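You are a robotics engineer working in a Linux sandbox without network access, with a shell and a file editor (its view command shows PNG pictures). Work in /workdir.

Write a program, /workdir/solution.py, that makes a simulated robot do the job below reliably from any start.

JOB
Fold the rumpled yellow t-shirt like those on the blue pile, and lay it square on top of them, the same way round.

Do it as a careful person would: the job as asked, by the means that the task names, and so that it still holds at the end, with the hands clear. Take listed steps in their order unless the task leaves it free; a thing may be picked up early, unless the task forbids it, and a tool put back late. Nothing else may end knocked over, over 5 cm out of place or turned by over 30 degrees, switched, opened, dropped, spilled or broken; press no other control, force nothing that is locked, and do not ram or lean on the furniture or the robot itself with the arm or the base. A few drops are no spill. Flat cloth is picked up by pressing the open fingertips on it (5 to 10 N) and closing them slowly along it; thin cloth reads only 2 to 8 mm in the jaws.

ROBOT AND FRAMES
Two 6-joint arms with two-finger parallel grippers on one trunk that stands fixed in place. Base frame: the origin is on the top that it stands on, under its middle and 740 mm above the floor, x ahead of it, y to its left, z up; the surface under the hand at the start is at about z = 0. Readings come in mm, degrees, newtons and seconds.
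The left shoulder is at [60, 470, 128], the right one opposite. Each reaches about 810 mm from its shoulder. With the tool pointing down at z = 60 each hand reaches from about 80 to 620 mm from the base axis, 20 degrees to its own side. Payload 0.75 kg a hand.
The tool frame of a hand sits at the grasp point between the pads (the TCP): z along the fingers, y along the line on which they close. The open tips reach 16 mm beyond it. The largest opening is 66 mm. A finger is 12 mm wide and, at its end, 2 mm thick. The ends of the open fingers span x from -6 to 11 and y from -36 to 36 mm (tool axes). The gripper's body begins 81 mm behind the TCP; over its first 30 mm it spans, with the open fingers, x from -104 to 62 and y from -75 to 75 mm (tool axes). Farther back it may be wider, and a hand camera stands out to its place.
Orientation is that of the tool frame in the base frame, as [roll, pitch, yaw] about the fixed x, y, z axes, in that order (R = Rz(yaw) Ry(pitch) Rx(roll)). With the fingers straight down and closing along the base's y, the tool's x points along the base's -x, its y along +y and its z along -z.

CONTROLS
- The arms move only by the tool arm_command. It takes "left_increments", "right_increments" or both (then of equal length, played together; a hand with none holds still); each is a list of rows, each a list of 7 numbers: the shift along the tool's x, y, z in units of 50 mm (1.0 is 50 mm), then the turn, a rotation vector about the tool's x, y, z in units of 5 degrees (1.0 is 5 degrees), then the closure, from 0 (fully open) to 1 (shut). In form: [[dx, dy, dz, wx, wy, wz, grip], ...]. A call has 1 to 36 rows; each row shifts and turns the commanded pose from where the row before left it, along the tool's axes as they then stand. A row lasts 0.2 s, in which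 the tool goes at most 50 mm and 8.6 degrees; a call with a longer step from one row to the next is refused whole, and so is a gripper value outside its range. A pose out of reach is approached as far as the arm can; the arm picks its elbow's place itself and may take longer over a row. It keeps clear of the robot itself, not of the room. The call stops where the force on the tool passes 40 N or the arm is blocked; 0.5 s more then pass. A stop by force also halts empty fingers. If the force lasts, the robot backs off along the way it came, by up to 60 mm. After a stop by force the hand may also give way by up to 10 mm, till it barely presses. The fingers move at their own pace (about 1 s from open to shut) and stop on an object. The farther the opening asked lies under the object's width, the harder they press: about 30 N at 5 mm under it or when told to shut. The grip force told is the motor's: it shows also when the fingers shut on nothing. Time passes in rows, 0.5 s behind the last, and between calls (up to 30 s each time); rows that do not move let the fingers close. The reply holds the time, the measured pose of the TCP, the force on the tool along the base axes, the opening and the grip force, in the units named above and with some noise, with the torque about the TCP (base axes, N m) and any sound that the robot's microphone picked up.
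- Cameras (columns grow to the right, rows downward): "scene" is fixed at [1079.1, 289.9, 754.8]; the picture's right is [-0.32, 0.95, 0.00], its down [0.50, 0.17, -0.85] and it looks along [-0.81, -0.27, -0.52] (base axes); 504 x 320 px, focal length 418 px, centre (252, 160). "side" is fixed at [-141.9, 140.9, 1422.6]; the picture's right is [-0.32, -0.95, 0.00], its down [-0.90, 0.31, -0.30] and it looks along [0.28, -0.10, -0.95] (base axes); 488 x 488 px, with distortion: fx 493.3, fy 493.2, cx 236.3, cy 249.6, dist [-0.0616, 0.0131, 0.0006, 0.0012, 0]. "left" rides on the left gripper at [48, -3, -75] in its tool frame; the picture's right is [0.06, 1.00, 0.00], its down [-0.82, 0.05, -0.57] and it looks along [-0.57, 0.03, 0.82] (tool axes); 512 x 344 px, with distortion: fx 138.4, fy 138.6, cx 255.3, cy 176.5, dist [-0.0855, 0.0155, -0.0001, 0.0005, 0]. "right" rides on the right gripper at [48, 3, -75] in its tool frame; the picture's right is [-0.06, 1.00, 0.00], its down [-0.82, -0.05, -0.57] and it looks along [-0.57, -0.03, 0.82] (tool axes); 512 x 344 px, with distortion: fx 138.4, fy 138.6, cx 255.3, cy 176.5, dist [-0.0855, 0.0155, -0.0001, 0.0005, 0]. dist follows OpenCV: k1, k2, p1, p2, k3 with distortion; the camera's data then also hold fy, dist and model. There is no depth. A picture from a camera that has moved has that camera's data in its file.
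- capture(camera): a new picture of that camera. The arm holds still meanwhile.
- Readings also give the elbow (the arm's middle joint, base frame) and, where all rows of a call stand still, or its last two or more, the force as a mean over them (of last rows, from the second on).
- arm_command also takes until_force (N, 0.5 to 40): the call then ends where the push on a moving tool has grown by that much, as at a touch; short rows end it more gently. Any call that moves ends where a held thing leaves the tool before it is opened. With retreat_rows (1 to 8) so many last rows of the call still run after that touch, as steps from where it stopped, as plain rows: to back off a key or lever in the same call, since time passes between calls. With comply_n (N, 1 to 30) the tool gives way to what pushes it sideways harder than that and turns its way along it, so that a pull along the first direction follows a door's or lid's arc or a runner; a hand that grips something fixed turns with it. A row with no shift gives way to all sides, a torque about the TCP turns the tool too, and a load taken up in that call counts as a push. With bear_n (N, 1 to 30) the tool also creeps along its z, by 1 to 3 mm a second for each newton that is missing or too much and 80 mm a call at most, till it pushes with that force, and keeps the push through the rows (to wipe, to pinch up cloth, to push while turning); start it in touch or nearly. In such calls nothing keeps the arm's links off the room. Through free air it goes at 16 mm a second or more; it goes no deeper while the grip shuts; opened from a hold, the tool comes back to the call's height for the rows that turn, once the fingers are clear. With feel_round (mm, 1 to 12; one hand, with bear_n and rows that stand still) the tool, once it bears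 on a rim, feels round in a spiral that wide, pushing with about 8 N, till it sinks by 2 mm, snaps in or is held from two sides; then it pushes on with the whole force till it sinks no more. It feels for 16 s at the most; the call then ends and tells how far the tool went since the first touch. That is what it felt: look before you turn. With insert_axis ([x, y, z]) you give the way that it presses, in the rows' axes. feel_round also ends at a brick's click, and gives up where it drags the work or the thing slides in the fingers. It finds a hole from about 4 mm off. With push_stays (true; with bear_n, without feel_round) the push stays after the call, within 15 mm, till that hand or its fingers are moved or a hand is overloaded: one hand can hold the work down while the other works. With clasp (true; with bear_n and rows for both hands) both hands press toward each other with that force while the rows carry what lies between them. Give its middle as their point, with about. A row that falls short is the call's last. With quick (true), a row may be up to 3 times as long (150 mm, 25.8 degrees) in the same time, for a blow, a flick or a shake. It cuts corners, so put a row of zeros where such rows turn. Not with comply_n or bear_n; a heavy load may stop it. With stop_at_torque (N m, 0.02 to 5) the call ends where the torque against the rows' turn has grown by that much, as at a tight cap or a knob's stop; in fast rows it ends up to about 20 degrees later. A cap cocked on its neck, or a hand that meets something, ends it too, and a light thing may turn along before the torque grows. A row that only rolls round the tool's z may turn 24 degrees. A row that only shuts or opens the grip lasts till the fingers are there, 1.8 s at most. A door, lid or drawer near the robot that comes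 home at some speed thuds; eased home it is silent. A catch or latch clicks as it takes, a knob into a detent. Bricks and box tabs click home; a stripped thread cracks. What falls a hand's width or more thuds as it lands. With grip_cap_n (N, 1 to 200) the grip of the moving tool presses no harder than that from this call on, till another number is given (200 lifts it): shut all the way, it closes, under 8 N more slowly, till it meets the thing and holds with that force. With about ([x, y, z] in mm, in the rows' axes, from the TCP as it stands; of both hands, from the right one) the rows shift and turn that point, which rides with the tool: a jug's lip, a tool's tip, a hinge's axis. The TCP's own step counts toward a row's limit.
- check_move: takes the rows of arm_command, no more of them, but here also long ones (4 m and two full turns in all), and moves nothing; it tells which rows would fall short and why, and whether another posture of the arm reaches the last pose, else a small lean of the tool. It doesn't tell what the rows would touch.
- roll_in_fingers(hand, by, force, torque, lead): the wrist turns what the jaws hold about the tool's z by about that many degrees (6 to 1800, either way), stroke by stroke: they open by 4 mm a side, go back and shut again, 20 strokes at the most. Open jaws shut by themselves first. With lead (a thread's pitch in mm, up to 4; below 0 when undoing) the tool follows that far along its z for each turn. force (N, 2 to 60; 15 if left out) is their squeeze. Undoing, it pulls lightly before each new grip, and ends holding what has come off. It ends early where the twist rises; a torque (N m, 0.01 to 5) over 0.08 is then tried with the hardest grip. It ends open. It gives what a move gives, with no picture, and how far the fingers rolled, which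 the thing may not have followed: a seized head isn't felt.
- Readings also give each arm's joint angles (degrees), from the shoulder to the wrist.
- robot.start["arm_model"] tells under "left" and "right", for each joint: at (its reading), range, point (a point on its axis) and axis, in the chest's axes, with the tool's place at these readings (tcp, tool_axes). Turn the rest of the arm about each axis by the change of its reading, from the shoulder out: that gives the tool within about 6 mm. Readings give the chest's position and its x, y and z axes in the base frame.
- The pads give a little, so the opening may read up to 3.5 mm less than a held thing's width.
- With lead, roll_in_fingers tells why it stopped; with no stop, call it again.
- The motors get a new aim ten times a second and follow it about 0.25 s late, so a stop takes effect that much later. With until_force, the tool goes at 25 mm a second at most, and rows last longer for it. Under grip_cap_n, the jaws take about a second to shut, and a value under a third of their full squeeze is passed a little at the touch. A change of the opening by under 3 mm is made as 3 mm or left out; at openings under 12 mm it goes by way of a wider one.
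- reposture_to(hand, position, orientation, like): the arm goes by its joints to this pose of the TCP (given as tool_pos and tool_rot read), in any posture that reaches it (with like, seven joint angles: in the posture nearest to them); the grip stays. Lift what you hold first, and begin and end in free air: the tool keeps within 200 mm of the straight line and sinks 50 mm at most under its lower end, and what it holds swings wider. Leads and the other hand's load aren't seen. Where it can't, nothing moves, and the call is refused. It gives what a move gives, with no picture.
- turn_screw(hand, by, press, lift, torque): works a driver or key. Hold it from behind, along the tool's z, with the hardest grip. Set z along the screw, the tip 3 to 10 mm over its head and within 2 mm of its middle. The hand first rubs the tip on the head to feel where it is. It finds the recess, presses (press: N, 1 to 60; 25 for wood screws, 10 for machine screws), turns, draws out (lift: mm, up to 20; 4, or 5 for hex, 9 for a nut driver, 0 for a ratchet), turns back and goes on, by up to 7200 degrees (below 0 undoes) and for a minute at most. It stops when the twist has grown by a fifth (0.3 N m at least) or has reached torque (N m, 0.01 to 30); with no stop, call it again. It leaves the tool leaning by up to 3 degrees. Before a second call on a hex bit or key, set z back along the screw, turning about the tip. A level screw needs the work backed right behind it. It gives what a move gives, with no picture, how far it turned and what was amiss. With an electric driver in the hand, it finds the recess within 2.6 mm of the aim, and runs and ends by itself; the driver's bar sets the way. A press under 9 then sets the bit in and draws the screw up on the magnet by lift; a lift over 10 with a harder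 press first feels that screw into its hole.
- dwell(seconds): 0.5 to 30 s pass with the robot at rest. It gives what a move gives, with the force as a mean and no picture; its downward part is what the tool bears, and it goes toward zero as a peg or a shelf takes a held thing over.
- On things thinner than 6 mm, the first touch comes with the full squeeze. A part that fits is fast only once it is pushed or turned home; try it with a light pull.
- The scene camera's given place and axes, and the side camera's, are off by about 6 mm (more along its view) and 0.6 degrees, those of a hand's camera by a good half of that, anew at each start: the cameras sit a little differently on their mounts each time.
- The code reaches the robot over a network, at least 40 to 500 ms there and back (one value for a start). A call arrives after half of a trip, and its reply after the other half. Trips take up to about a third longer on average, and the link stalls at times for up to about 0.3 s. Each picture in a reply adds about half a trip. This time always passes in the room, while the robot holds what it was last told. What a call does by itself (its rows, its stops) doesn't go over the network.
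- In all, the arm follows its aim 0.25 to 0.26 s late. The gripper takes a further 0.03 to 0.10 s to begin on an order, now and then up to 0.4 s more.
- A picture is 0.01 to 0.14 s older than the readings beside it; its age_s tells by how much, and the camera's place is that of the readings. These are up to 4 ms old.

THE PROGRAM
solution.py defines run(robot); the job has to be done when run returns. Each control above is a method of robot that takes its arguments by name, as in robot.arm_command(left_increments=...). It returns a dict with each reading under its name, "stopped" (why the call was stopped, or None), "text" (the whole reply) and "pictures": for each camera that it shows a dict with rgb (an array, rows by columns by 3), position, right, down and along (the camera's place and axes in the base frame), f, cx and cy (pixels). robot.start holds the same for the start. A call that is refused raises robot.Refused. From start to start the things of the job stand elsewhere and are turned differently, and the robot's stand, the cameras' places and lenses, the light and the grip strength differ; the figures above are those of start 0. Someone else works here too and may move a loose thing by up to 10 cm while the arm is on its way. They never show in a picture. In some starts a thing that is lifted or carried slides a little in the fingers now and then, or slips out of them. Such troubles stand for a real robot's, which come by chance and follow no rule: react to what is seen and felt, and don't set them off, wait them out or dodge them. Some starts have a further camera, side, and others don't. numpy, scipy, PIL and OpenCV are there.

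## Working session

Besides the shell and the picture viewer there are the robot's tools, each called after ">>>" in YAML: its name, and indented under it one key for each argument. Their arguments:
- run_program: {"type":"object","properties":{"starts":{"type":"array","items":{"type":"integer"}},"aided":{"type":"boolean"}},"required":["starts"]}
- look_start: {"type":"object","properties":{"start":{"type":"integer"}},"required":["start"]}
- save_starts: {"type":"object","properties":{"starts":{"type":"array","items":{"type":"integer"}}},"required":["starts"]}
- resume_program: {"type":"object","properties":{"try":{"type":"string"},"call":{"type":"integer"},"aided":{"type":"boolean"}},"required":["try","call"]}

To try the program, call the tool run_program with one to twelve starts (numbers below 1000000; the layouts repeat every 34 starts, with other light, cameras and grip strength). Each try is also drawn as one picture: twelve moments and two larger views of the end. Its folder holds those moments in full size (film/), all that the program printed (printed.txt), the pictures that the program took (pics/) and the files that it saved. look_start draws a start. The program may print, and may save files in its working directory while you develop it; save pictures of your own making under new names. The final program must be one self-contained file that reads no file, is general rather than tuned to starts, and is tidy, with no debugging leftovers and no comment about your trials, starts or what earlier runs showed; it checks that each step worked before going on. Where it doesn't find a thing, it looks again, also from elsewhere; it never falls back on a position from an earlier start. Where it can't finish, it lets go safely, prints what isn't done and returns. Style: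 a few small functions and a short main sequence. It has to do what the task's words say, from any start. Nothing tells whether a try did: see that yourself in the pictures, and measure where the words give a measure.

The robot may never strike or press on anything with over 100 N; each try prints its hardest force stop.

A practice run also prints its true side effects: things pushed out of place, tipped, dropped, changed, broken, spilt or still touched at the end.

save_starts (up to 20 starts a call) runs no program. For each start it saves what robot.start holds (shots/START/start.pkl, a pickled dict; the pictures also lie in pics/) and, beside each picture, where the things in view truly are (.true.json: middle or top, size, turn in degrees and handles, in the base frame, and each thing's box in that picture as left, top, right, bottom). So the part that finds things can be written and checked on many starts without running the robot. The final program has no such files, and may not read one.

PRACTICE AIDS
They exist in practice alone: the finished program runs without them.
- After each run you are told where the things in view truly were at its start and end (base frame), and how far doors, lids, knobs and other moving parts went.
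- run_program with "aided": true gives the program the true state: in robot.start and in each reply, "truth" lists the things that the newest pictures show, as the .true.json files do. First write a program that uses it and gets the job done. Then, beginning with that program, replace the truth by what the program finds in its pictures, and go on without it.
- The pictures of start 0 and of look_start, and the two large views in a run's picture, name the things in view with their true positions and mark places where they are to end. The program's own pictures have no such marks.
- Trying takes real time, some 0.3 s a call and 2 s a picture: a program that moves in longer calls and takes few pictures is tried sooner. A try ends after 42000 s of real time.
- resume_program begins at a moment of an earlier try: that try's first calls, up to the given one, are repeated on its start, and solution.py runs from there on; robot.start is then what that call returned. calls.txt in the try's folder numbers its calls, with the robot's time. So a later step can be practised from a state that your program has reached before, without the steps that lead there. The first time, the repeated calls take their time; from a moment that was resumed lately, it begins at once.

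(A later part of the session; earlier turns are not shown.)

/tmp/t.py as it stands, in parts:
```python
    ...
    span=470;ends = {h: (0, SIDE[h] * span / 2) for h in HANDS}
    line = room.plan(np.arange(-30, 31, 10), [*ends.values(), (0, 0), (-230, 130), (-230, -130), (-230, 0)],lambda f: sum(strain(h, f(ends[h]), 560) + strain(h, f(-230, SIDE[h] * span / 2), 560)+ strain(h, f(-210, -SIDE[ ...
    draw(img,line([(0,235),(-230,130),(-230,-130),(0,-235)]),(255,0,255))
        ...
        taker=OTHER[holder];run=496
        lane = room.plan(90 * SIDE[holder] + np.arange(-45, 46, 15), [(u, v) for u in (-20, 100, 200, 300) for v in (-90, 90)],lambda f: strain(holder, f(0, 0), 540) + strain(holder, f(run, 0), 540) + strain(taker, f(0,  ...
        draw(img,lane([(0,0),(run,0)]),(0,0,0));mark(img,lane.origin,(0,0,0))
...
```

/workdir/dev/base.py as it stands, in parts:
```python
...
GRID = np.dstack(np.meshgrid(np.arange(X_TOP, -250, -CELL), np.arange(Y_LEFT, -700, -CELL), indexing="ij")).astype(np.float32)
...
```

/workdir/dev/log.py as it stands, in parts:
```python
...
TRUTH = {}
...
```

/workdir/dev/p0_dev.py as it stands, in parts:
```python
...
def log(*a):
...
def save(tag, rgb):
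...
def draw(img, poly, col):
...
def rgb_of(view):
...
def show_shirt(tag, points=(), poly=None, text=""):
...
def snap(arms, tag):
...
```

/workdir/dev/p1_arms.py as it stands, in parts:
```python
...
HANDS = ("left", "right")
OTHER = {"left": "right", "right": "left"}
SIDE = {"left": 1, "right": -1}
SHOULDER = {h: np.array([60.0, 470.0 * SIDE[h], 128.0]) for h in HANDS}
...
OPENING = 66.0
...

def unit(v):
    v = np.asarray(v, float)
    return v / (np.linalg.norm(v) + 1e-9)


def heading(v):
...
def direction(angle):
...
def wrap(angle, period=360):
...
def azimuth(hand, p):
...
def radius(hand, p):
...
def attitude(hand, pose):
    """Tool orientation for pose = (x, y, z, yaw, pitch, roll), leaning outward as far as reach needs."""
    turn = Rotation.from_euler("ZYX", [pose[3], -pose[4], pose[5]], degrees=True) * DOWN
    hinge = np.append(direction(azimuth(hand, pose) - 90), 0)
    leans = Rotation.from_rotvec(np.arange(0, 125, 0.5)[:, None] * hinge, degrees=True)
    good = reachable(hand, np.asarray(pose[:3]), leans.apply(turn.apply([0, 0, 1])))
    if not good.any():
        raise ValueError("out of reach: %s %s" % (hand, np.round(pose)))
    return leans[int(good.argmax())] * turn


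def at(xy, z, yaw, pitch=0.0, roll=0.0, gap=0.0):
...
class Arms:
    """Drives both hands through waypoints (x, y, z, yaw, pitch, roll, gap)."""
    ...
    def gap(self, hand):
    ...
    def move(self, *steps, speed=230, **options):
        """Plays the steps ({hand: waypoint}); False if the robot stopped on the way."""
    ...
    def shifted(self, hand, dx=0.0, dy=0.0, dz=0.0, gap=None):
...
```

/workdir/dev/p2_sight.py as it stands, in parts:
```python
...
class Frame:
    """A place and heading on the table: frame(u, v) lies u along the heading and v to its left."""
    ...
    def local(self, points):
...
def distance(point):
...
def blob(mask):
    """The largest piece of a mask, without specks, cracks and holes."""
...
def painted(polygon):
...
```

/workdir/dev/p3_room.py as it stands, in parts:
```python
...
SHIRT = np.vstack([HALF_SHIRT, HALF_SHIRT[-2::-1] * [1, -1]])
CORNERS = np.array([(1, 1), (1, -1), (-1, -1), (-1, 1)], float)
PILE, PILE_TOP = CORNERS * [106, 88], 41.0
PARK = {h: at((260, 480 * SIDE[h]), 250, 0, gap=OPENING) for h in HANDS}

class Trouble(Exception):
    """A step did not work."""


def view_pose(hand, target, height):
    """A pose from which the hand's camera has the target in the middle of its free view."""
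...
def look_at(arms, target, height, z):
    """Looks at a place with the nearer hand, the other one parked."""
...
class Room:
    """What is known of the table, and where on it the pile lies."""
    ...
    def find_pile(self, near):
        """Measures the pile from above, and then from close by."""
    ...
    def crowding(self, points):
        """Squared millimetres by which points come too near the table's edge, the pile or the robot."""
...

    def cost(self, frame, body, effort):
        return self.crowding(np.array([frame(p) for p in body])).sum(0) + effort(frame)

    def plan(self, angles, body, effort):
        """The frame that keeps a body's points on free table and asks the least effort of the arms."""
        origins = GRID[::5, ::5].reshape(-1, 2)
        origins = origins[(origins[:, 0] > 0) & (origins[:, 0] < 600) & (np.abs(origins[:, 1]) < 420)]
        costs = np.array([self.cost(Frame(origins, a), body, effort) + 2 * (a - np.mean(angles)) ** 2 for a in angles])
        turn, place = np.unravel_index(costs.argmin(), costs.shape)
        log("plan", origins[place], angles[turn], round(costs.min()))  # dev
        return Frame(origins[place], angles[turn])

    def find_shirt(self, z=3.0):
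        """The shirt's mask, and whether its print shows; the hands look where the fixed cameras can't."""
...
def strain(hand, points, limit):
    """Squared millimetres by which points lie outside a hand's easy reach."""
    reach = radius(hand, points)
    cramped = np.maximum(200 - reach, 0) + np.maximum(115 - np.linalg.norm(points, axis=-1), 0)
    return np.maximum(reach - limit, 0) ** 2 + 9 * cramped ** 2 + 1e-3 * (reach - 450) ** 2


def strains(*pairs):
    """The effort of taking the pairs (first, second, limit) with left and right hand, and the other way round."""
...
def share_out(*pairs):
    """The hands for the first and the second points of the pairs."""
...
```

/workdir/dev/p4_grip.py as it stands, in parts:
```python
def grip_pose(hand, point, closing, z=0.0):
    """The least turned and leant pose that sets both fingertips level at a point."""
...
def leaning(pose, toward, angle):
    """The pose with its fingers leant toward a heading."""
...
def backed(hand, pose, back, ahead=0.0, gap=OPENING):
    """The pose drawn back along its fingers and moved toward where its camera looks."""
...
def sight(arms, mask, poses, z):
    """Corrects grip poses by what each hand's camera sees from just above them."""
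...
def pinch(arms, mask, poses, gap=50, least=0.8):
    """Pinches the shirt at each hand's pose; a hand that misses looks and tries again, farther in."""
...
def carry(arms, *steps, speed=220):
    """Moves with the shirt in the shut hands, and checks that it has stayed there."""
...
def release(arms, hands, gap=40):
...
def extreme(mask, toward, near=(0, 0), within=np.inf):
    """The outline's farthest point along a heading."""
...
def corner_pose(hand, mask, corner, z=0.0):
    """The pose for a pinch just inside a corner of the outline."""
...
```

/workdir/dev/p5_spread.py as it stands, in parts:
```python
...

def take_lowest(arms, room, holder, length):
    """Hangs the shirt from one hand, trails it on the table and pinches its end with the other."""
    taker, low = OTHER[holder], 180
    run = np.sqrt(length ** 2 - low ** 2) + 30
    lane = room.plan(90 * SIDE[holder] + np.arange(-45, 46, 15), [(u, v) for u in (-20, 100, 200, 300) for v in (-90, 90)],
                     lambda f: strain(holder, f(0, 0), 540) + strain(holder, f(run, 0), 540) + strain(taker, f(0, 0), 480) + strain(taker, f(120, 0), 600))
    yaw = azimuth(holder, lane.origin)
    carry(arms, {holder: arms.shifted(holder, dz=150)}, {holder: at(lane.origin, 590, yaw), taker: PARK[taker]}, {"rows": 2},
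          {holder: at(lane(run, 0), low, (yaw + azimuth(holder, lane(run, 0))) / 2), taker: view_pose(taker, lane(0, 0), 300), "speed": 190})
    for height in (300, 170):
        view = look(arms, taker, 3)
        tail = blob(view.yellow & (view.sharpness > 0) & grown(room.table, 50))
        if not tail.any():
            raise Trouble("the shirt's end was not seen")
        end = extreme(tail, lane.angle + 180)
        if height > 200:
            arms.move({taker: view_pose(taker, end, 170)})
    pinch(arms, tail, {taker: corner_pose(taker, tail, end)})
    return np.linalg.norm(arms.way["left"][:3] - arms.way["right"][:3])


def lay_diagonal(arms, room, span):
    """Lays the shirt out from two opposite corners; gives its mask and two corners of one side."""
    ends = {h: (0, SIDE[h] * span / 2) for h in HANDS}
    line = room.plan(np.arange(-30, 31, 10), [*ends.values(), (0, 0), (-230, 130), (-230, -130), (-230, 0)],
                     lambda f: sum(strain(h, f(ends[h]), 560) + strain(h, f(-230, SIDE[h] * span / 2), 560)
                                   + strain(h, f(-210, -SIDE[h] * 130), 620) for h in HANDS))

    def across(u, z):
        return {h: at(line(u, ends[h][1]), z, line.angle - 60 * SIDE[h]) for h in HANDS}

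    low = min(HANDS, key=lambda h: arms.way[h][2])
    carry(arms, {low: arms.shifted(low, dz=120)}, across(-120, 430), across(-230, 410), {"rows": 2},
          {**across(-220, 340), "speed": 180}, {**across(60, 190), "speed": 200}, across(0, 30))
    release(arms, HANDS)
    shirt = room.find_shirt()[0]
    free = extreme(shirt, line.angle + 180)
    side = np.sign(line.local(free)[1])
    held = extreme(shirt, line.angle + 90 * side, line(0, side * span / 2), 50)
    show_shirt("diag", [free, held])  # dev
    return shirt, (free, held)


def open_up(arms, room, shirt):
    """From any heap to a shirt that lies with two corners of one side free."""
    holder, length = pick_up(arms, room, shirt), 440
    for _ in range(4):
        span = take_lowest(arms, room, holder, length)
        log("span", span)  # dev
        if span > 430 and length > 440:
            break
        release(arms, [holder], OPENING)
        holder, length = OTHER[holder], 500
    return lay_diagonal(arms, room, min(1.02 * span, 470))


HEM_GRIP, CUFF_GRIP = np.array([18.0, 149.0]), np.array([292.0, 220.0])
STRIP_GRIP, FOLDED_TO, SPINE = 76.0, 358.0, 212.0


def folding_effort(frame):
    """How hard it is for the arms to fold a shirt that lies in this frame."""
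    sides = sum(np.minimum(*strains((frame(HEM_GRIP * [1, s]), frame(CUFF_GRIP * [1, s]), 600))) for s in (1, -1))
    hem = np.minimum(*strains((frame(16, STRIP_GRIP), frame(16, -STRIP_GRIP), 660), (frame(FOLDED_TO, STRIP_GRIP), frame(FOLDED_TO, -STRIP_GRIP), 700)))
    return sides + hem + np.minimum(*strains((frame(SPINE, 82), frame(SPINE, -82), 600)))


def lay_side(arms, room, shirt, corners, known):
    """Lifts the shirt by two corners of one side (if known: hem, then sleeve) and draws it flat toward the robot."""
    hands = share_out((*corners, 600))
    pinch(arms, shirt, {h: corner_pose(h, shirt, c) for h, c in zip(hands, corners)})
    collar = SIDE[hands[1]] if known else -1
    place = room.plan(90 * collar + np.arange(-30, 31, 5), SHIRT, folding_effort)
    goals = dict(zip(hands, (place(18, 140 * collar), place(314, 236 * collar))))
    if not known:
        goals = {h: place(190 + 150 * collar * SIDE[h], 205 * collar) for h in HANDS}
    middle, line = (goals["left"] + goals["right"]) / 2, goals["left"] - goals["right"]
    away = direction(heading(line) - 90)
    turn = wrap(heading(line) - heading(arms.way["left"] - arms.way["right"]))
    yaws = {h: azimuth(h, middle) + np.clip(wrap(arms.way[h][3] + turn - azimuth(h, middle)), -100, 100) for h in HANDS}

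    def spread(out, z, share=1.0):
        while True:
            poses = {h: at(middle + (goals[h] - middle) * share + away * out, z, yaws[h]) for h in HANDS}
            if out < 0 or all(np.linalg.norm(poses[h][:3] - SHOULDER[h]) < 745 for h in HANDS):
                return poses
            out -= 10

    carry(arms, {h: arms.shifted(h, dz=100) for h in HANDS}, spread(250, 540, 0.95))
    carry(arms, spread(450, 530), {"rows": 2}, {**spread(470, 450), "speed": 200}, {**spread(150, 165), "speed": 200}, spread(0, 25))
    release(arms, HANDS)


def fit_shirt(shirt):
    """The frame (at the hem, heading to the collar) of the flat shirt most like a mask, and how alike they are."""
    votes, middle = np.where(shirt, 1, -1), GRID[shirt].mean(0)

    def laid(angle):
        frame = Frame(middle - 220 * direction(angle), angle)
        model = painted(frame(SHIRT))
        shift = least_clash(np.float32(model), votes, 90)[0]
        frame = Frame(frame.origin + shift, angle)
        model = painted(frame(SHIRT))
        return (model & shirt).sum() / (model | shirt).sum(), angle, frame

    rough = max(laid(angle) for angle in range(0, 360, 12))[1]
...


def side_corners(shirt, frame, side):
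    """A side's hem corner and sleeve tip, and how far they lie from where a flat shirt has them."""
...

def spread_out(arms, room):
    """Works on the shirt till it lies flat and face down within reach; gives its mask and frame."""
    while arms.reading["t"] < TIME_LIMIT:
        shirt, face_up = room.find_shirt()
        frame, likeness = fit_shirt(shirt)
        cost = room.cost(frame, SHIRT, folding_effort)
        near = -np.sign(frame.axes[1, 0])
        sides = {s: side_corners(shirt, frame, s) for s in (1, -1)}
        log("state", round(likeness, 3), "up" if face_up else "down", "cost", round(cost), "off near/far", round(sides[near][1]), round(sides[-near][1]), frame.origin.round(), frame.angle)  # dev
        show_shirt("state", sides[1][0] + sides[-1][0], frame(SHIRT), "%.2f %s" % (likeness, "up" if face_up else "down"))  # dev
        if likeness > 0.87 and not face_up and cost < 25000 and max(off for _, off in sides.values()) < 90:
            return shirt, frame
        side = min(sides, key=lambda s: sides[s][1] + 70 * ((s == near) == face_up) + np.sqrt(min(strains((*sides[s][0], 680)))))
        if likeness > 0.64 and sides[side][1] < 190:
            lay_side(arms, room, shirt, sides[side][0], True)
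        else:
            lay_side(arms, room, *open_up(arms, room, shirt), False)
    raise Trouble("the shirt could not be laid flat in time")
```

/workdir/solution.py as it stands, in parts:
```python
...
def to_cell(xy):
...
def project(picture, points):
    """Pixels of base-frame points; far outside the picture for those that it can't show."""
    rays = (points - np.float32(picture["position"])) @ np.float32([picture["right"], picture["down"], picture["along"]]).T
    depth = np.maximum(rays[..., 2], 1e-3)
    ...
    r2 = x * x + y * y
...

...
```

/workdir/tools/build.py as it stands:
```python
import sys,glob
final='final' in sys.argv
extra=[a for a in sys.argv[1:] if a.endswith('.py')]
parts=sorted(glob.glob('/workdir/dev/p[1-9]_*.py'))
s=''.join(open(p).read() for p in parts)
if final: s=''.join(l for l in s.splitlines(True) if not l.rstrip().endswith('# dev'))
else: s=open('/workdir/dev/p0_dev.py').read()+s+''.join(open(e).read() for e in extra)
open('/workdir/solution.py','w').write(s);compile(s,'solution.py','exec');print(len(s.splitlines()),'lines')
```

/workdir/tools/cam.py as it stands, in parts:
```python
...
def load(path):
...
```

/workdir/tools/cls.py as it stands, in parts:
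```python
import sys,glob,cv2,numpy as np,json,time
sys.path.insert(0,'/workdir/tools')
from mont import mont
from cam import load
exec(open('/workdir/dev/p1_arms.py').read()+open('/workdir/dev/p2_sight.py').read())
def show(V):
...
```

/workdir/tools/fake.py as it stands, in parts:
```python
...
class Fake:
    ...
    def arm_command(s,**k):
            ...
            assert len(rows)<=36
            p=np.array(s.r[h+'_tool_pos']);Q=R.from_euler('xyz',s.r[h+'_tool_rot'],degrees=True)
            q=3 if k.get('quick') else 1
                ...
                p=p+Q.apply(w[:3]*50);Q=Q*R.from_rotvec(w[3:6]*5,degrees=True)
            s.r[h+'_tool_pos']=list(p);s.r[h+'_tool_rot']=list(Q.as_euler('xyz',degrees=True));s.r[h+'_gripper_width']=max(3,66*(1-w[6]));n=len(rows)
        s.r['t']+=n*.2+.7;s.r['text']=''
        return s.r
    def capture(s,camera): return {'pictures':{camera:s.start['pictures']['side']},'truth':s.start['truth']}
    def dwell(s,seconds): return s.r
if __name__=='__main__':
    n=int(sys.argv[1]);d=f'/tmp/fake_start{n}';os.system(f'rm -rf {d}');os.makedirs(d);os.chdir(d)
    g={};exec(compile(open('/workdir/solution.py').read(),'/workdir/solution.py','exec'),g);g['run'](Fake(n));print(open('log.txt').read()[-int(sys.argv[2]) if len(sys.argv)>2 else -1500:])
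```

View /workdir/view/a.png

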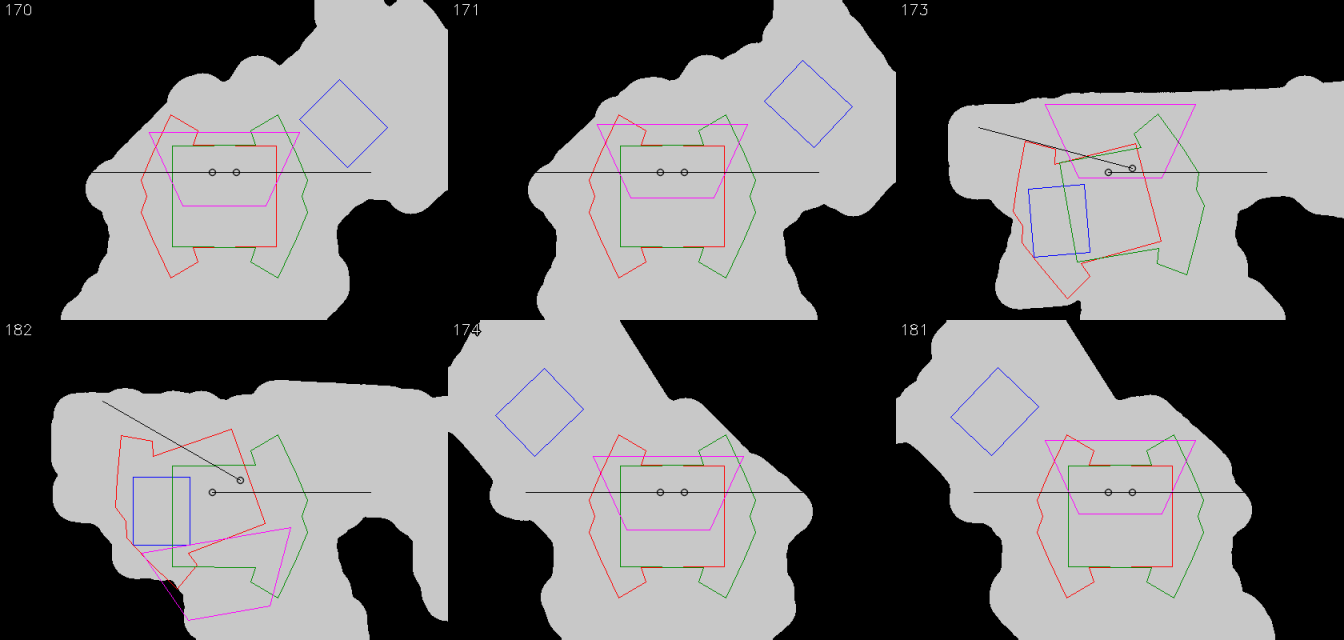

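```bash
cd /workdir && python - <<'EOF'
p='/workdir/dev/p3_room.py';s=open(p).read()
s=s.replace('''    def cost(self, frame, body, effort):
        return self.crowding(np.array([frame(p) for p in body])).sum(0) + effort(frame)

    def plan(self, angles, body, effort):
        """The frame that keeps a body's points on free table and asks the least effort of the arms."""
''','''    def cost(self, frame, shape, effort):
        shape = np.asarray(shape, float)
        body = [shape.mean(0) + size * (p + share * (q - p) - shape.mean(0))
                for p, q in zip(shape, np.roll(shape, 1, 0)) for share in (0, 0.25, 0.5, 0.75) for size in (1, 0.6)]
        return 50 * self.crowding(np.array([frame(p) for p in body])).mean(0) + effort(frame)

    def plan(self, angles, shape, effort):
        """The frame that keeps a shape on free table and asks the least effort of the arms."""
''').replace('self.cost(Frame(origins, a), body, effort)','self.cost(Frame(origins, a), shape, effort)')
s=s.replace('''np.maximum(115 - np.linalg.norm(points, axis=-1), 0)
    return np.maximum(reach - limit, 0) ** 2 + 9 * cramped ** 2 +''','''np.maximum(115 - np.linalg.norm(points, axis=-1), 0)
    return np.maximum(reach - limit, 0) ** 2 + 9 * cramped ** 2 + np.maximum(30 - points[..., 0], 0) ** 2 +''')
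open(p,'w').write(s)
for p in ('/workdir/dev/p5_spread.py','/tmp/t.py'):
    s=open(p).read()
    s=s.replace('[(u, v) for u in (-20, 100, 200, 300) for v in (-90, 90)]','CORNERS * [150, 90] + [130, 0]').replace('[*ends.values(), (0, 0), (-230, 130), (-230, -130), (-230, 0)]','[*ends.values(), (-230, -130), (-230, 130)]')
    open(p,'w').write(s)
EOF
rm /tmp/log.txt; python /tmp/t.py; tail -30 /tmp/log.txt | cut -c8- | tr '\n' ' '
```

```text
170 [-0. -2.] -1.0 [206. 172.]
  flat [ 262.5 -187.5] 90 213 213 [[654, 324], [699, 408], [325, 653], [409, 698]]
  flat [250. 150.] -90 176 159 [[429, 660], [355, 615], [728, 373], [688, 286]]
0.4828941822052002
171 [ 5. 17.] 1.0 [202. 170.]
  flat [ 225.  -187.5] 85 167 167 [[641, 318], [692, 379], [318, 657], [410, 688]]
  flat [250. 150.] -90 159 159 [[429, 660], [355, 615], [728, 373], [688, 286]]
0.42838144302368164
173 [ 8. 14.] 3.8 [201. 173.]
  flat [ 362.5 -262.5] 120 16299 12375 [[790, 293], [770, 444], [464, 483], [429, 587]]
  flat [337.5  87.5] -105 1590 505 [[543, 627], [428, 596], [791, 322], [717, 257]]
0.408886194229126
182 [15.  8.] -1.0 [204. 175.]
  flat [262.5 -50. ] 100 19415 5724 [[532, 441], [563, 526], [192, 762], [265, 815]]
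  flat [312.5  75. ] -105 1694 909 [[537, 603], [428, 576], [795, 294], [726, 235]]
0.3970377445220947
174 [ 0. -1.] -2.3 [199. 168.]
  flat [ 250. -150.] 90 159 159 [[615, 355], [660, 429], [286, 688], [373, 728]]
  flat [225. 200.] -85 199 172 [[370, 704], [306, 654], [677, 420], [645, 330]]
0.45111680030822754
181 [-16.  14.] 0.2 [204. 169.]
  flat [ 250. -150.] 90 159 159 [[615, 355], [660, 429], [286, 688], [373, 728]]
  flat [250. 175.] -90 193 193 [[409, 683], [331, 639], [705, 391], [663, 309]]
0.46718692779541016
 plan [ 262.5 -187.5] 90 213  plan [250. 150.] -90 176  plan [387.5   0. ] 0 133  plan [262.5 -37.5] 90 131  plan [262.5  37.5] -90 131  plan [ 225.  -187.5] 85 217  plan [250. 150.] -90 159  plan [412.5   0. ] 0 125  plan [262.5 -37.5] 90 131  plan [262.5  37.5] -90 131  plan [ 362.5 -262.5] 120 18099  plan [337.5  87.5] -105 2040  plan [475.   0.] 0 549  plan [300.  -37.5] 75 1345  plan [262.5  37.5] -90 131  plan [262.5 -50. ] 100 19615  plan [312.5  75. ] -105 2144  plan [ 387.5 -112.5] -20 1633  plan [300.  -62.5] 60 4381  plan [262.5  37.5] -90 131  plan [ 250. -150.] 90 159  plan [225. 200.] -85 249  plan [375.   12.5] 0 140  plan [262.5 -37.5] 90 131  plan [262.5  37.5] -90 131  plan [ 250. -150.] 90 159  plan [250. 175.] -90 193  plan [425.   0.] 0 122  plan [262.5 -37.5] 90 131  plan [262.5  37.5] -90 131 
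```

View /workdir/view/a.png

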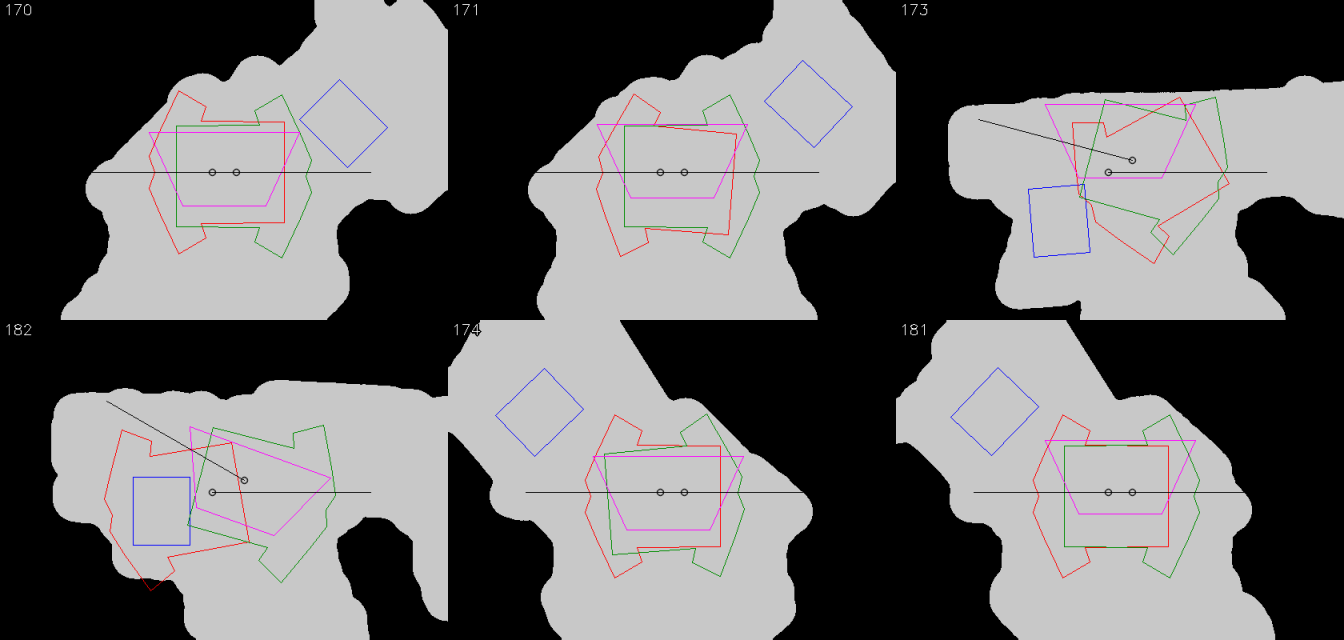

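```bash
cd /workdir
python - <<'EOF'
p='/workdir/dev/p5_spread.py';s=open(p).read()
a=s.index('def lay_diagonal(');b=s.index('def open_up(');c=s.index('HEM_GRIP, CUFF_GRIP');d=s.index('def fit_shirt(');e=s.index('def spread_out(')
diag='''def lay(arms, goals, away, path):
    """Hangs the shirt from both hands, draws it along a path of (distance from the goals, height) and lets go."""
    middle = (goals["left"] + goals["right"]) / 2
    turn = wrap(heading(goals["left"] - goals["right"]) - heading(arms.way["left"] - arms.way["right"]))
    yaws = {h: azimuth(h, goals[h]) + np.clip(wrap(arms.way[h][3] + turn - azimuth(h, goals[h])), -90, 90) for h in HANDS}

    def poses(out, z, share=1.0):
        while True:
            step = {h: at(middle + (goals[h] - middle) * share + direction(away) * out, z, yaws[h]) for h in HANDS}
            if out <= 0 or all(np.linalg.norm(step[h][:3] - SHOULDER[h]) < 745 for h in HANDS):
                return step
            out -= 10

    carry(arms, {h: arms.shifted(h, dz=max(0, 110 - arms.way[h][2])) for h in HANDS}, poses(path[0][0] / 2, path[0][1], 0.93))
    carry(arms, poses(*path[0]), {"rows": 2}, *({**poses(*p), "speed": 200} for p in path[1:]))
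    release(arms, HANDS)


def lay_diagonal(arms, room, span):
    """Lays the shirt out from two opposite corners; gives its mask and two corners of one side."""
    ends = {h: (0, SIDE[h] * span / 2) for h in HANDS}
    line = room.plan(np.arange(-30, 31, 10), [*ends.values(), (-230, -130), (-230, 130)],
                     lambda f: sum(strain(h, f(ends[h]), 520) + strain(h, f(-230, ends[h][1]), 560)
                                   + strain(h, f(-210, -SIDE[h] * 130), 620) for h in HANDS))
    lay(arms, {h: line(ends[h]) for h in HANDS}, line.angle + 180, [(230, 420), (220, 340), (-60, 190), (0, 25)])
    shirt = room.find_shirt()[0]
    free = extreme(shirt, line.angle + 180)
    side = np.sign(line.local(free)[1])
    held = extreme(shirt, line.angle + 70 * side, line(0, side * span / 2), 50)
    show_shirt("diag", [free, held])  # dev
    return shirt, (free, held)


'''
side='''HEM_GRIP, CUFF_GRIP = np.array([18.0, 149.0]), np.array([292.0, 220.0])
STRIP_GRIP, HEM_TRAVEL, SPINE = 76.0, 345.0, 205.0
SIDE_SPAN = 300.0


def folding_effort(frame):
    """How hard it is for the arms to fold a shirt that lies in this frame."""
    sides = sum(np.minimum(*strains((frame(HEM_GRIP * [1, s]), frame(CUFF_GRIP * [1, s]), 600))) for s in (1, -1))
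    hem = np.minimum(*strains(*((frame(u, STRIP_GRIP), frame(u, -STRIP_GRIP), limit) for u, limit in ((16, 640), (16 + HEM_TRAVEL, 710)))))
    return sides + hem + np.minimum(*strains((frame(SPINE, 82), frame(SPINE, -82), 560)))


def folding_place(room):
    """Where to lay the shirt flat: with the collar away from the pile, so that the folded shirt is not in its way."""
    return room.plan(-90 * np.sign(room.pile.origin[1]) + np.arange(-20, 21, 5), SHIRT, folding_effort)


def change_hands(arms, room):
    """Sets the two held corners down where both hands reach them, and takes each with the other hand."""
    ends = [(0, SIDE_SPAN / 2), (0, -SIDE_SPAN / 2)]
    line = room.plan(90 * np.sign(room.pile.origin[1]) + np.arange(-20, 21, 10), [*ends, (-240, -170), (-240, 170)],
                     lambda f: sum(strain(h, f(end), 580) for h in HANDS for end in ends))
    near_first = sorted(ends, key=lambda end: line(end)[0])
    order = sorted(HANDS, key=lambda h: -radius(h, line(-150, 0)))
    ends = dict(zip(order, near_first))
    lay(arms, {h: line(ends[h]) for h in HANDS}, line.angle + 180, [(160, 520), (190, 200), (0, 25)])
    shirt = room.find_shirt()[0]
    corners = {OTHER[h]: extreme(shirt, line.angle + 35 * np.sign(ends[h][1]), line(ends[h]), 45) for h in HANDS}
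    show_shirt("cross", corners.values())  # dev
    pinch(arms, shirt, {h: corner_pose(h, shirt, corners[h]) for h in HANDS})


def lay_side(arms, room, shirt, corners, known):
    """Lifts the shirt by two corners of one side (if known: hem, then sleeve) and draws it flat toward the robot."""
    place = folding_place(room)
    collar = np.sign(place.angle)
    wanted = HANDS if collar < 0 else HANDS[::-1]
    hands = share_out((*corners, 600))
    if known and all(radius(h, c) < 670 for h, c in zip(wanted, corners)):
        hands = wanted
    pinch(arms, shirt, {h: corner_pose(h, shirt, c) for h, c in zip(hands, corners)})
    if known and hands != wanted:
        change_hands(arms, room)
    line = Frame(place(166, 188 * collar), place.angle + 18 * collar) if known else Frame(place(200, 200 * collar), place.angle)
    goals = {h: line(along * SIDE_SPAN / 2, 0) for h, along in zip(wanted, (-1, 1))}
    lay(arms, goals, line.angle - 90 * collar, [(450, 530), (470, 450), (150, 165), (0, 25)])


'''
spread='''def spread_out(arms, room):
    """Works on the shirt till it lies flat and face down at the folding place; gives its mask and frame."""
    while arms.reading["t"] < TIME_LIMIT:
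        shirt, face_up = room.find_shirt()
        frame, likeness = fit_shirt(shirt)
        place = folding_place(room)
        excess = room.cost(frame, SHIRT, folding_effort) - room.cost(place, SHIRT, folding_effort)
        sides = {s: side_corners(shirt, frame, s) for s in (1, -1)}
        turns_down = np.sign(place.angle) * (-1 if face_up else 1)
        log("state", round(likeness, 3), "up" if face_up else "down", "excess", round(excess), "off wanted/other", round(sides[turns_down][1]), round(sides[-turns_down][1]), frame.origin.round(), wrap(frame.angle))  # dev
        show_shirt("state", sides[1][0] + sides[-1][0], frame(SHIRT), "%.2f %s %d %d" % (likeness, "up" if face_up else "down", sides[turns_down][1], sides[-turns_down][1]))  # dev
        placed = excess < 12000 and abs(wrap(frame.angle - place.angle)) < 35
        if placed and not face_up and likeness > 0.87 and max(off for _, off in sides.values()) < 90:
            return shirt, frame
        side = min(sides, key=lambda s: sides[s][1] + 70 * (s != turns_down) + np.sqrt(min(strains((*sides[s][0], 680)))))
        if likeness > 0.64 and sides[side][1] < 190 and min(strains((*sides[side][0], 720))) < 2500:
            lay_side(arms, room, shirt, sides[side][0], True)
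        else:
            lay_side(arms, room, *open_up(arms, room, shirt), False)
    raise Trouble("the shirt could not be laid flat in time")
'''
s=s[:a]+diag+s[b:c]+side+s[d:e]+spread
open(p,'w').write(s)
EOF
cat > dev/p6_fold.py <<'EOF'


def edge(mask, frame, u, side):
    """How far to one side the mask reaches at u."""
    points = frame.local(GRID[mask])
    across = side * points[np.abs(points[:, 0] - u) < 8, 1]
    if not len(across):
        raise Trouble("the shirt does not lie as expected")
    return np.percentile(across, 98)


def fold_side(arms, shirt, frame, side):
    """Folds one side with its sleeve in, with a hand at the hem and one at the cuff."""
    tip = frame.local(side_corners(shirt, frame, side)[0][1])[0]
    grips = [(u, edge(shirt, frame, u, side)) for u in (22, np.clip(tip - 42, 270, 310))]
    hands = share_out((*(frame(u, side * v) for u, v in grips), 600))
    pinch(arms, shirt, {h: grip_pose(h, frame(u, side * (v - 8)), frame.angle + 90) for h, (u, v) in zip(hands, grips)}, 36)
    travels = {h: frame(stretch, -side * (2 * (v - crease) - 52)) - frame.origin
               for h, (_, v), crease, stretch in zip(hands, grips, HEM_AND_SHOULDER_CREASE, (2, 6))}
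    start, steps = dict(arms.way), []
    for angle in np.radians([30, 60, 90, 120, 150, 180]):
        size = (1 - 0.1 * abs(np.sin(2 * angle))) / 2
        steps.append({h: at(start[h][:2] + travels[h] * (0.5 - size * np.cos(angle)),
                            max(16, 0.85 * size * np.linalg.norm(travels[h]) * np.sin(angle)), start[h][3]) for h in HANDS})
    carry(arms, *steps, speed=200)
    release(arms, HANDS, 36)


HEM_AND_SHOULDER_CREASE = (76, 87)


def fold_hem(arms, room, angle):
    """Folds the strip in two, carrying the hem by its corners to the shoulders."""
    strip = room.find_shirt(6)[0]
    middle, size = box(strip, angle)
    show_shirt("strip", [], middle(CORNERS * size / 2), "%d x %d" % tuple(size))  # dev
    log("strip", size.round(), middle.origin.round(), middle.angle)  # dev
    if not (370 < size[0] < 450 and 150 < size[1] < 225):
        raise Trouble("the sides did not stay folded")
    frame = Frame(middle(-size[0] / 2, 0), middle.angle)
    corners = [frame(18, s * (edge(strip, frame, 24, s) - 7)) for s in (1, -1)]
    travel = HEM_TRAVEL * frame.axes[0]
    hands = share_out((*corners, 640), (*(c + travel for c in corners), 710))
    toward = {h: frame.angle - 90 * s for h, s in zip(hands, (1, -1))}
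    pinch(arms, strip, {h: leaning(grip_pose(h, c, frame.angle + 90), toward[h], 6) for h, c in zip(hands, corners)}, 40, 1.8)
    start = dict(arms.way)
    carry(arms, *({h: leaning(at(start[h][:2] + share * travel, z, start[h][3]), toward[h], 10) for h in HANDS}
                  for share, z in ((0.07, 60), (0.27, 140), (0.5, 168), (0.73, 142), (0.92, 82), (1, 38))), speed=200)
    release(arms, HANDS, 36)
    return frame.angle


def fold(arms, room, shirt, frame):
    """Folds the flat shirt; gives the heading from the fold to the collar."""
    near = -np.sign(frame.axes[1, 0])
    for side in (near, -near):
        fold_side(arms, shirt, frame, side)
    return fold_hem(arms, room, frame.angle)
EOF
cat > dev/p7_stack.py <<'EOF'


def slide_pile(arms, room, goal, lean):
    """Slides the pile sideways, with two fingertips against its lowest shirt, till it is level with the goal."""
    for _ in range(3):
        pile = room.pile
        way = pile.local(goal)[1]
        if abs(way) < 20:
            return
        push = Frame(pile.origin, pile.angle + 90 * np.sign(way))
        hand = min(HANDS, key=lambda h: radius(h, pile.origin))
        yaw = azimuth(hand, pile.origin) + wrap(push.angle - azimuth(hand, pile.origin), 180)

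        def behind(u, z):
            return {hand: leaning(at(push(u - 100, 0), z, yaw, gap=OPENING), push.angle, lean)}

        arms.move({**PARK, **behind(-40, 130)}, behind(-40, 45))
        arms.move(behind(-30, 10), speed=80)
        for u in np.linspace(0, abs(way), int(abs(way) / 100) + 2)[1:]:
            if not arms.move(behind(u, 10), speed=100):
                break
        arms.move(behind(u - 25, 20), behind(u - 40, 130))
        room.find_pile(push(abs(way), 0))
    raise Trouble("the pile could not be slid into place")


def laying_place(room):
    """The nearest place to the pile's side at which both hands can lay the shirt on it."""
    ways = np.arange(-340, 341, 10)
    places = Frame(room.pile(np.c_[0 * ways, ways]), room.pile.angle)
    effort = np.minimum(*strains(*((places(u, 82), places(u, -82), 690) for u in (-85, 120))))
    effort += sum(np.maximum(70 - np.linalg.norm(places(c), axis=1), 0) ** 2 for c in PILE)
    return places.origin[np.argmin(effort * 0.2 + np.abs(ways) + 300 * (ways != 0))]


def take_folded(arms, room, angle):
    """Grips all layers at both ends of the fold; gives the folded shirt's frame and size."""
    for depth_in in (12, 16, 20):
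        packet = room.find_shirt(14)[0]
        frame, size = box(packet, angle)
        show_shirt("packet", [], frame(CORNERS * size / 2), "%d x %d" % tuple(size))  # dev
        log("packet", size.round(), frame.origin.round(), frame.angle)  # dev
        if not (175 < size[0] < 265 and 150 < size[1] < 235):
            raise Trouble("the shirt did not stay folded")
        turn = wrap(room.pile.angle + 180 - frame.angle)
        hands = share_out((room.pile(0, -82), room.pile(0, 82), 600))
        poses = {}
        for hand, side in zip(hands, (1, -1)):
            point = frame(depth_in - size[0] / 2, side * np.clip(size[1] / 2 - 14, 76, 86))
            ahead = azimuth(hand, point) + wrap(frame.angle + 90 - azimuth(hand, point), 180)
            yaw = min(ahead + np.array([-180, 0, 180]), key=lambda y: max(abs(y - azimuth(hand, point)), abs(y + turn - azimuth(hand, room.pile.origin))))
            poses[hand] = leaning(leaning(at(point, 9, yaw), frame.angle - 90 * side, 17), frame.angle, 15)
        poses = sight(arms, packet, poses, 14)
        arms.move({h: backed(h, poses[h], 40, gap=48) for h in HANDS}, {**{h: backed(h, poses[h], 0, gap=48) for h in HANDS}, "speed": 70})
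        arms.move({**{h: arms.shifted(h) for h in HANDS}, "rows": 3}, bear_n=8)
        arms.move({**{h: arms.shifted(h, dz=-5, gap=0) for h in HANDS}, "rows": 3}, {"rows": 2})
        log("straddled", {h: arms.gap(h) for h in HANDS})  # dev
        if min(arms.gap(h) for h in HANDS) > 4.5:
            return Frame((poses["left"][:2] + poses["right"][:2]) / 2, frame.angle), size
        release(arms, HANDS)
    raise Trouble("the folded shirt could not be gripped")


def lay_on_pile(arms, room, grip, size):
    """Lifts the folded shirt by its fold and lays it on the pile, turned over so that the collar shows."""
    half = np.linalg.norm((arms.way["left"] - arms.way["right"])[:2]) / 2
    sides = {h: np.sign(grip.local(arms.way[h][:2])[1]) for h in HANDS}
    yaws = {h: arms.way[h][3] - grip.angle for h in HANDS}
    turn = wrap(room.pile.angle + 180 - grip.angle)

    def held(point, z, share):
        frame = Frame(point, grip.angle + share * turn)
        return {h: leaning(at(frame(0, sides[h] * half), z, frame.angle + yaws[h]), frame.angle - 90 * sides[h], 17) for h in HANDS}

    end = 24 - size[0] / 2
    lifted, over = grip(80, 0), room.pile(end + 200, 0)
    carry(arms, held(grip(20, 0), 80, 0), held(lifted, 180, 0), held(lifted, 285, 0), speed=170)
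    carry(arms, *(held(lifted + share * (over - lifted), 285, share) for share in np.linspace(0.1, 1, 10)), speed=150)
    snap(arms, "hang")  # dev
    carry(arms, *(held(room.pile(end + u, 0), z, 1) for u, z in ((205, 240), (120, 180), (45, 112), (0, 60))), speed=130)
    release(arms, HANDS, 36)


def lies_neatly(arms, room):
    """Whether the shirt lies on the pile with its front up, square and about as large."""
    view = look_at(arms, room.pile.origin, 300, 60)
    shirt = blob(view.yellow & (view.sharpness > 0) & (distance(room.pile.origin) < 330))
    if not shirt.any():
        return False
    frame, size = box(shirt, room.pile.angle)
    LAST[:] = [rgb_of(view), shirt]; img = rgb_of(view); draw(img, room.pile(PILE), (255, 0, 0)); draw(img, frame(CORNERS * size / 2), (0, 110, 0)); save("laid", img)  # dev
    log("laid", room.pile.local(frame.origin).round(), size.round(), round(frame.angle - room.pile.angle), TRUTH)  # dev
    offset = np.abs(room.pile.local(frame.origin)).max()
    return offset < 45 and np.abs(size - 2 * PILE[0]).max() < 50 and (view.red & shirt).sum() > 30


def stack(arms, room, angle):
    """Brings the pile within reach of both hands, lays the folded shirt on it and slides it back."""
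    home = room.find_pile(room.pile.origin).origin
    try:
        slide_pile(arms, room, laying_place(room), 8)
        lay_on_pile(arms, room, *take_folded(arms, room, angle))
        neat = lies_neatly(arms, room)
    finally:
        let_go(arms, room)
        slide_pile(arms, room, home, 30)
    if not neat:
        raise Trouble("the shirt does not lie neatly on the pile")
EOF
cat > dev/p8_main.py <<'EOF'


TIME_LIMIT = 900
TIME_LIMIT = 330  # dev


def let_go(arms, room):
    """Sets down what the hands still hold, on free table, and opens them."""
    shut = [h for h in HANDS if arms.way[h][6] < 20]
    holding = [h for h in shut if arms.gap(h) > 0.6]
    if len(holding) == 1 and arms.way[holding[0]][2] > 100:
        hand = holding[0]
        spot = room.plan([0], CORNERS * 120, lambda f: strain(hand, f.origin, 480) + strain(OTHER[hand], f.origin, 600)).origin
        arms.move({OTHER[hand]: PARK[OTHER[hand]], hand: at(spot, 480, azimuth(hand, spot))}, {hand: at(spot, 70, azimuth(hand, spot))})
    elif holding:
        arms.move({h: arms.shifted(h, dz=min(0, 70 - arms.way[h][2])) for h in holding})
    if shut:
        release(arms, shut, OPENING)


def run(robot):
    arms, room, problem = Arms(robot), None, "time ran out"
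    while arms.reading["t"] < TIME_LIMIT:
        try:
            room = room or Room(arms)
            shirt, frame = spread_out(arms, room)
            stack(arms, room, fold(arms, room, shirt, frame))
            problem = None
            break
        except (Trouble, robot.Refused) as trouble:
            problem = trouble
            log("TROUBLE", trouble)  # dev
            let_go(arms, room)
            if "neatly" in str(trouble) or "stay folded" in str(trouble): break  # dev
    arms.move(PARK)
    snap(arms, "end")  # dev
    print("Not done: %s." % problem if problem else "The shirt is folded and lies on the pile.")
EOF
python - <<'EOF'
p='/workdir/dev/p1_arms.py';s=open(p).read()
s=s.replace('''def unit(v):''','''class Trouble(Exception):
    """A step did not work."""


def unit(v):''',1).replace('raise ValueError("out of reach: %s %s" % (hand, np.round(pose)))','raise Trouble("the %s hand cannot reach %s" % (hand, np.round(pose[:3])))')
open(p,'w').write(s)
p='/workdir/dev/p3_room.py';s=open(p).read()
s=s.replace('''class Trouble(Exception):
    """A step did not work."""


''','')
open(p,'w').write(s)
EOF
python tools/build.py
```

```text
995 lines
```

```bash
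cd /workdir && cat > tools/sim.py <<'EOF'
"""Scripted stand-in with a flat renderer: catches crashes and unreachable waypoints."""
import sys,os,pickle,json,inspect,numpy as np,cv2
from scipy.spatial.transform import Rotation as R
sys.path.insert(0,'/workdir/tools')
from fake import Fake
n=int(sys.argv[1]);wrong=len(sys.argv)>2 and sys.argv[2]=='wrong';d=f'/tmp/fake_start{n}';os.system(f'rm -rf {d}');os.makedirs(d);os.chdir(d)
G={};exec(compile(open('/workdir/solution.py').read(),'/workdir/solution.py','exec'),G);globals().update({k:G[k] for k in('Frame','SHIRT','CORNERS','PILE','direction','GRID','painted','to_cell','HANDS')})
def up(name):
    for f in inspect.stack(0):
        if f.function==name: return f.frame.f_locals
class Sim(Fake):
    def __init__(s,n):
        super().__init__(n);T=json.load(open(f'/workdir/shots/{n%34}/pics/000_scene.true.json'))['things']+s.start['truth']+json.load(open(f'/workdir/shots/{n%34}/pics/000_left.true.json'))['things']+json.load(open(f'/workdir/shots/{n%34}/pics/000_right.true.json'))['things']
        t=[x for x in T if 'blue' in x['name'] and x['centre'][2]>20][0];s.pile=Frame(t['centre'][:2],t['yaw']+90)
        y=[x for x in T if 'yellow' in x['name']][0];s.poly=Frame(y['centre'][:2],20)([(110,0),(60,70),(0,100),(-90,60),(-100,-50),(0,-95)]);s.red=None;s.on=False;s.lays=0
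        X,Y=GRID[...,0],GRID[...,1];c=s.pile.origin
        s.table=(X<c[0]+381) if c[0]<300 else (X-Y<640) if c[1]>0 else (X+Y<652)
        s.start.pop('truth');s.start['t']=0;s.r=dict(s.start);s.worst=0
    def arm_command(s,**k):
        r=super().arm_command(**k)
        for h in HANDS:
            if r[h+'_gripper_width']<=3: r[h+'_gripper_width']=7.
        L=up('take_lowest')
        if L and 'lane' in L and not up('pinch'): s.poly=L['lane']([(0,0),(150,70),(L['run']-80,10),(150,-70)])
        if up('release'):
            if (L:=up('lay_diagonal')): e=L['span']/2+20;s.poly=L['line']([(20,e),(-230,-110),(20,-e)]);s.poly=L['line']([(10,e),(-100,100),(-230,-110),(10,-e)])
            elif (L:=up('change_hands')) and up('lay'): s.poly=L['line']([(15,165),(-240,120),(-240,-120),(15,-165)])
            elif (L:=up('lay_side')) and up('lay'):
                f=L['place'];s.red=None
                if wrong and not L['known']: f=Frame(f(400,0),f.angle+180)
                if not L['known']: s.red=f(220,0)
                s.poly=f(SHIRT);s.flat=f
            elif (L:=up('fold_hem')): s.poly=s.flat([(200,90),(423,90),(423,-90),(200,-90)])
            elif (L:=up('fold_side')) and L['side']==np.sign(s.flat.axes[1,0]): s.poly=s.flat([(0,82),(420,92),(420,-92),(0,-82)])
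            elif up('lay_on_pile'): s.on=True
        if (L:=up('slide_pile')) and 'u' in L and not up('find_pile'): s.pile=Frame(L['push'](L['u'],0),s.pile.angle)
        return r
    def capture(s,camera):
        p=dict(s.start['pictures'][camera])
        if camera in HANDS:
            Q0=R.from_euler('xyz',s.start[camera+'_tool_rot'],degrees=True);Q=R.from_euler('xyz',s.r[camera+'_tool_rot'],degrees=True)*Q0.inv()
            p['position']=Q.apply(np.array(p['position'])-s.start[camera+'_tool_pos'])+s.r[camera+'_tool_pos']
            for k in('right','down','along'): p[k]=Q.apply(np.array(p[k],float))
        p['dist']=[0]*5;H,W=p['rgb'].shape[:2];u,v=np.meshgrid(np.arange(W),np.arange(H))
        ray=((u-p['cx'])/p['f'])[...,None]*np.array(p['right'])+((v-p['cy'])/p.get('fy',p['f']))[...,None]*np.array(p['down'])+np.array(p['along'])
        img=np.full((H,W,3),120,np.uint8)
        def put(mask,z,col):
            t=(z-p['position'][2])/np.minimum(ray[...,2],-1e-3);c=to_cell(np.array(p['position'][:2])+t[...,None]*ray[...,:2]).astype(np.float32)
            img[cv2.remap(mask.astype(np.uint8),c[...,0],c[...,1],cv2.INTER_NEAREST)>0]=col
        put(s.table,0,(205,205,205))
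        if not s.on: put(painted(s.poly),3,(190,152,58))
        if s.red is not None: put(painted(s.red+CORNERS*18),3,(220,70,60))
        put(painted(s.pile(PILE)),41,(60,100,165));put(painted(s.pile(CORNERS*15+[-78,0])),41,(50,130,70))
        if s.on: put(painted(s.pile(PILE*1.03)),60,(190,152,58))
        put(painted(s.pile(CORNERS*18)),60 if s.on else 41,(220,70,60))
        p['rgb']=img;s.r['t']+=0.3;return {'pictures':{camera:p}}
S=Sim(n);G['run'](S);print(n,'t=%.0f'%S.r['t'])
os.system("grep -v ' t=\|saved\|sight\|closed\|plan' log.txt | cut -c8-150 | head -40")
EOF
for n in 0 3 4; do python tools/sim.py $n wrong 2>&1 | tail -25; done
```

```text
/workdir/tools/sim.py:58: SyntaxWarning: invalid escape sequence '\|'
  os.system("grep -v ' t=\|saved\|sight\|closed\|plan' log.txt | cut -c8-150 | head -40")
 pile [ 414. -370.] [ 414. -370.] 46 None None
 state 0.202 down excess 329255 off wanted/other 414 419 [-233. -151.] 0.0
 span 443.8035725024725
 span 504.0011904450547
 state 0.992 up excess 28196 off wanted/other 5 9 [260. 212.] -95.0
 merged 1 [0. 0.]
 merged 2 [0. 0.]
 state 0.988 down excess 3 off wanted/other 8 6 [ 224. -189.] 85.0
 strip [422. 182.] [243.  21.] 85.2363510131836
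 pile [ 414. -370.] [ 414. -370.] 46 None None
 pile [ 258. -214.] [ 258. -214.] 46 None None
 packet [226. 183.] [249. 123.] 84.2894058227539
 straddled {'left': 7.0, 'right': 7.0}
 laid [2. 0.] [208. 186.] 0 {}
 pile [ 417. -367.] [ 422. -364.] 46 None None
The shirt is folded and lies on the pile.
0 t=258
/workdir/tools/sim.py:58: SyntaxWarning: invalid escape sequence '\|'
  os.system("grep -v ' t=\|saved\|sight\|closed\|plan' log.txt | cut -c8-150 | head -40")
 pile [118. 204.] [118. 204.] -179 None None
 state 0.187 down excess 58080 off wanted/other 359 358 [205.  12.] -109.0
 span 443.8035725024725
 span 504.12437076657835
 state 0.986 up excess 75286 off wanted/other 7 6 [ 227. -298.] 85.0
 state 0.993 down excess -3 off wanted/other 4 6 [263. 100.] -95.0
 strip [423. 182.] [ 245. -109.] 264.4724578857422
 pile [118. 204.] [118. 204.] -179 None None
 packet [226. 184.] [ 233. -209.] 264.89783477783203
 straddled {'left': 7.0, 'right': 7.0}
 laid [-1. -0.] [223. 185.] 0 {}
The shirt is folded and lies on the pile.
3 t=221
/workdir/tools/sim.py:58: SyntaxWarning: invalid escape sequence '\|'
  os.system("grep -v ' t=\|saved\|sight\|closed\|plan' log.txt | cut -c8-150 | head -40")
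 pile [513. 414.] [513. 414.] 136 None None
 state 0.189 down excess 41127 off wanted/other 353 341 [102. 252.] -42.0
 span 443.8035725024725
 span 504.0011904450547
 merged 1 [0. 0.]
 merged 1 [0. 0.]
 state 0.99 up excess 28381 off wanted/other 4 8 [ 261. -212.] 95.0
 merged 1 [0. 0.]
 merged 2 [0. 0.]
 merged 1 [0. 0.]
 state 0.993 down excess 0 off wanted/other 7 5 [224. 188.] -85.0
 merged 1 [2.5 0. ]
 strip [423. 182.] [243. -22.] 275.4923243522644
 pile [513. 414.] [513. 414.] 136 None None
 pile [301. 187.] [301. 187.] 136 None None
 merged 1 [ 7.5 -2.5]
 packet [224. 181.] [ 256. -123.] 274.76364183425903
 straddled {'left': 7.0, 'right': 7.0}
 laid [-2.  0.] [207. 185.] 0 {}
 pile [521. 409.] [521. 409.] 136 None None
The shirt is folded and lies on the pile.
4 t=258
```

```bash
cd /workdir && printf 'RESUMED = True\n' > dev/resumed.py && python tools/build.py dev/resumed.py
```

```text
996 lines
```

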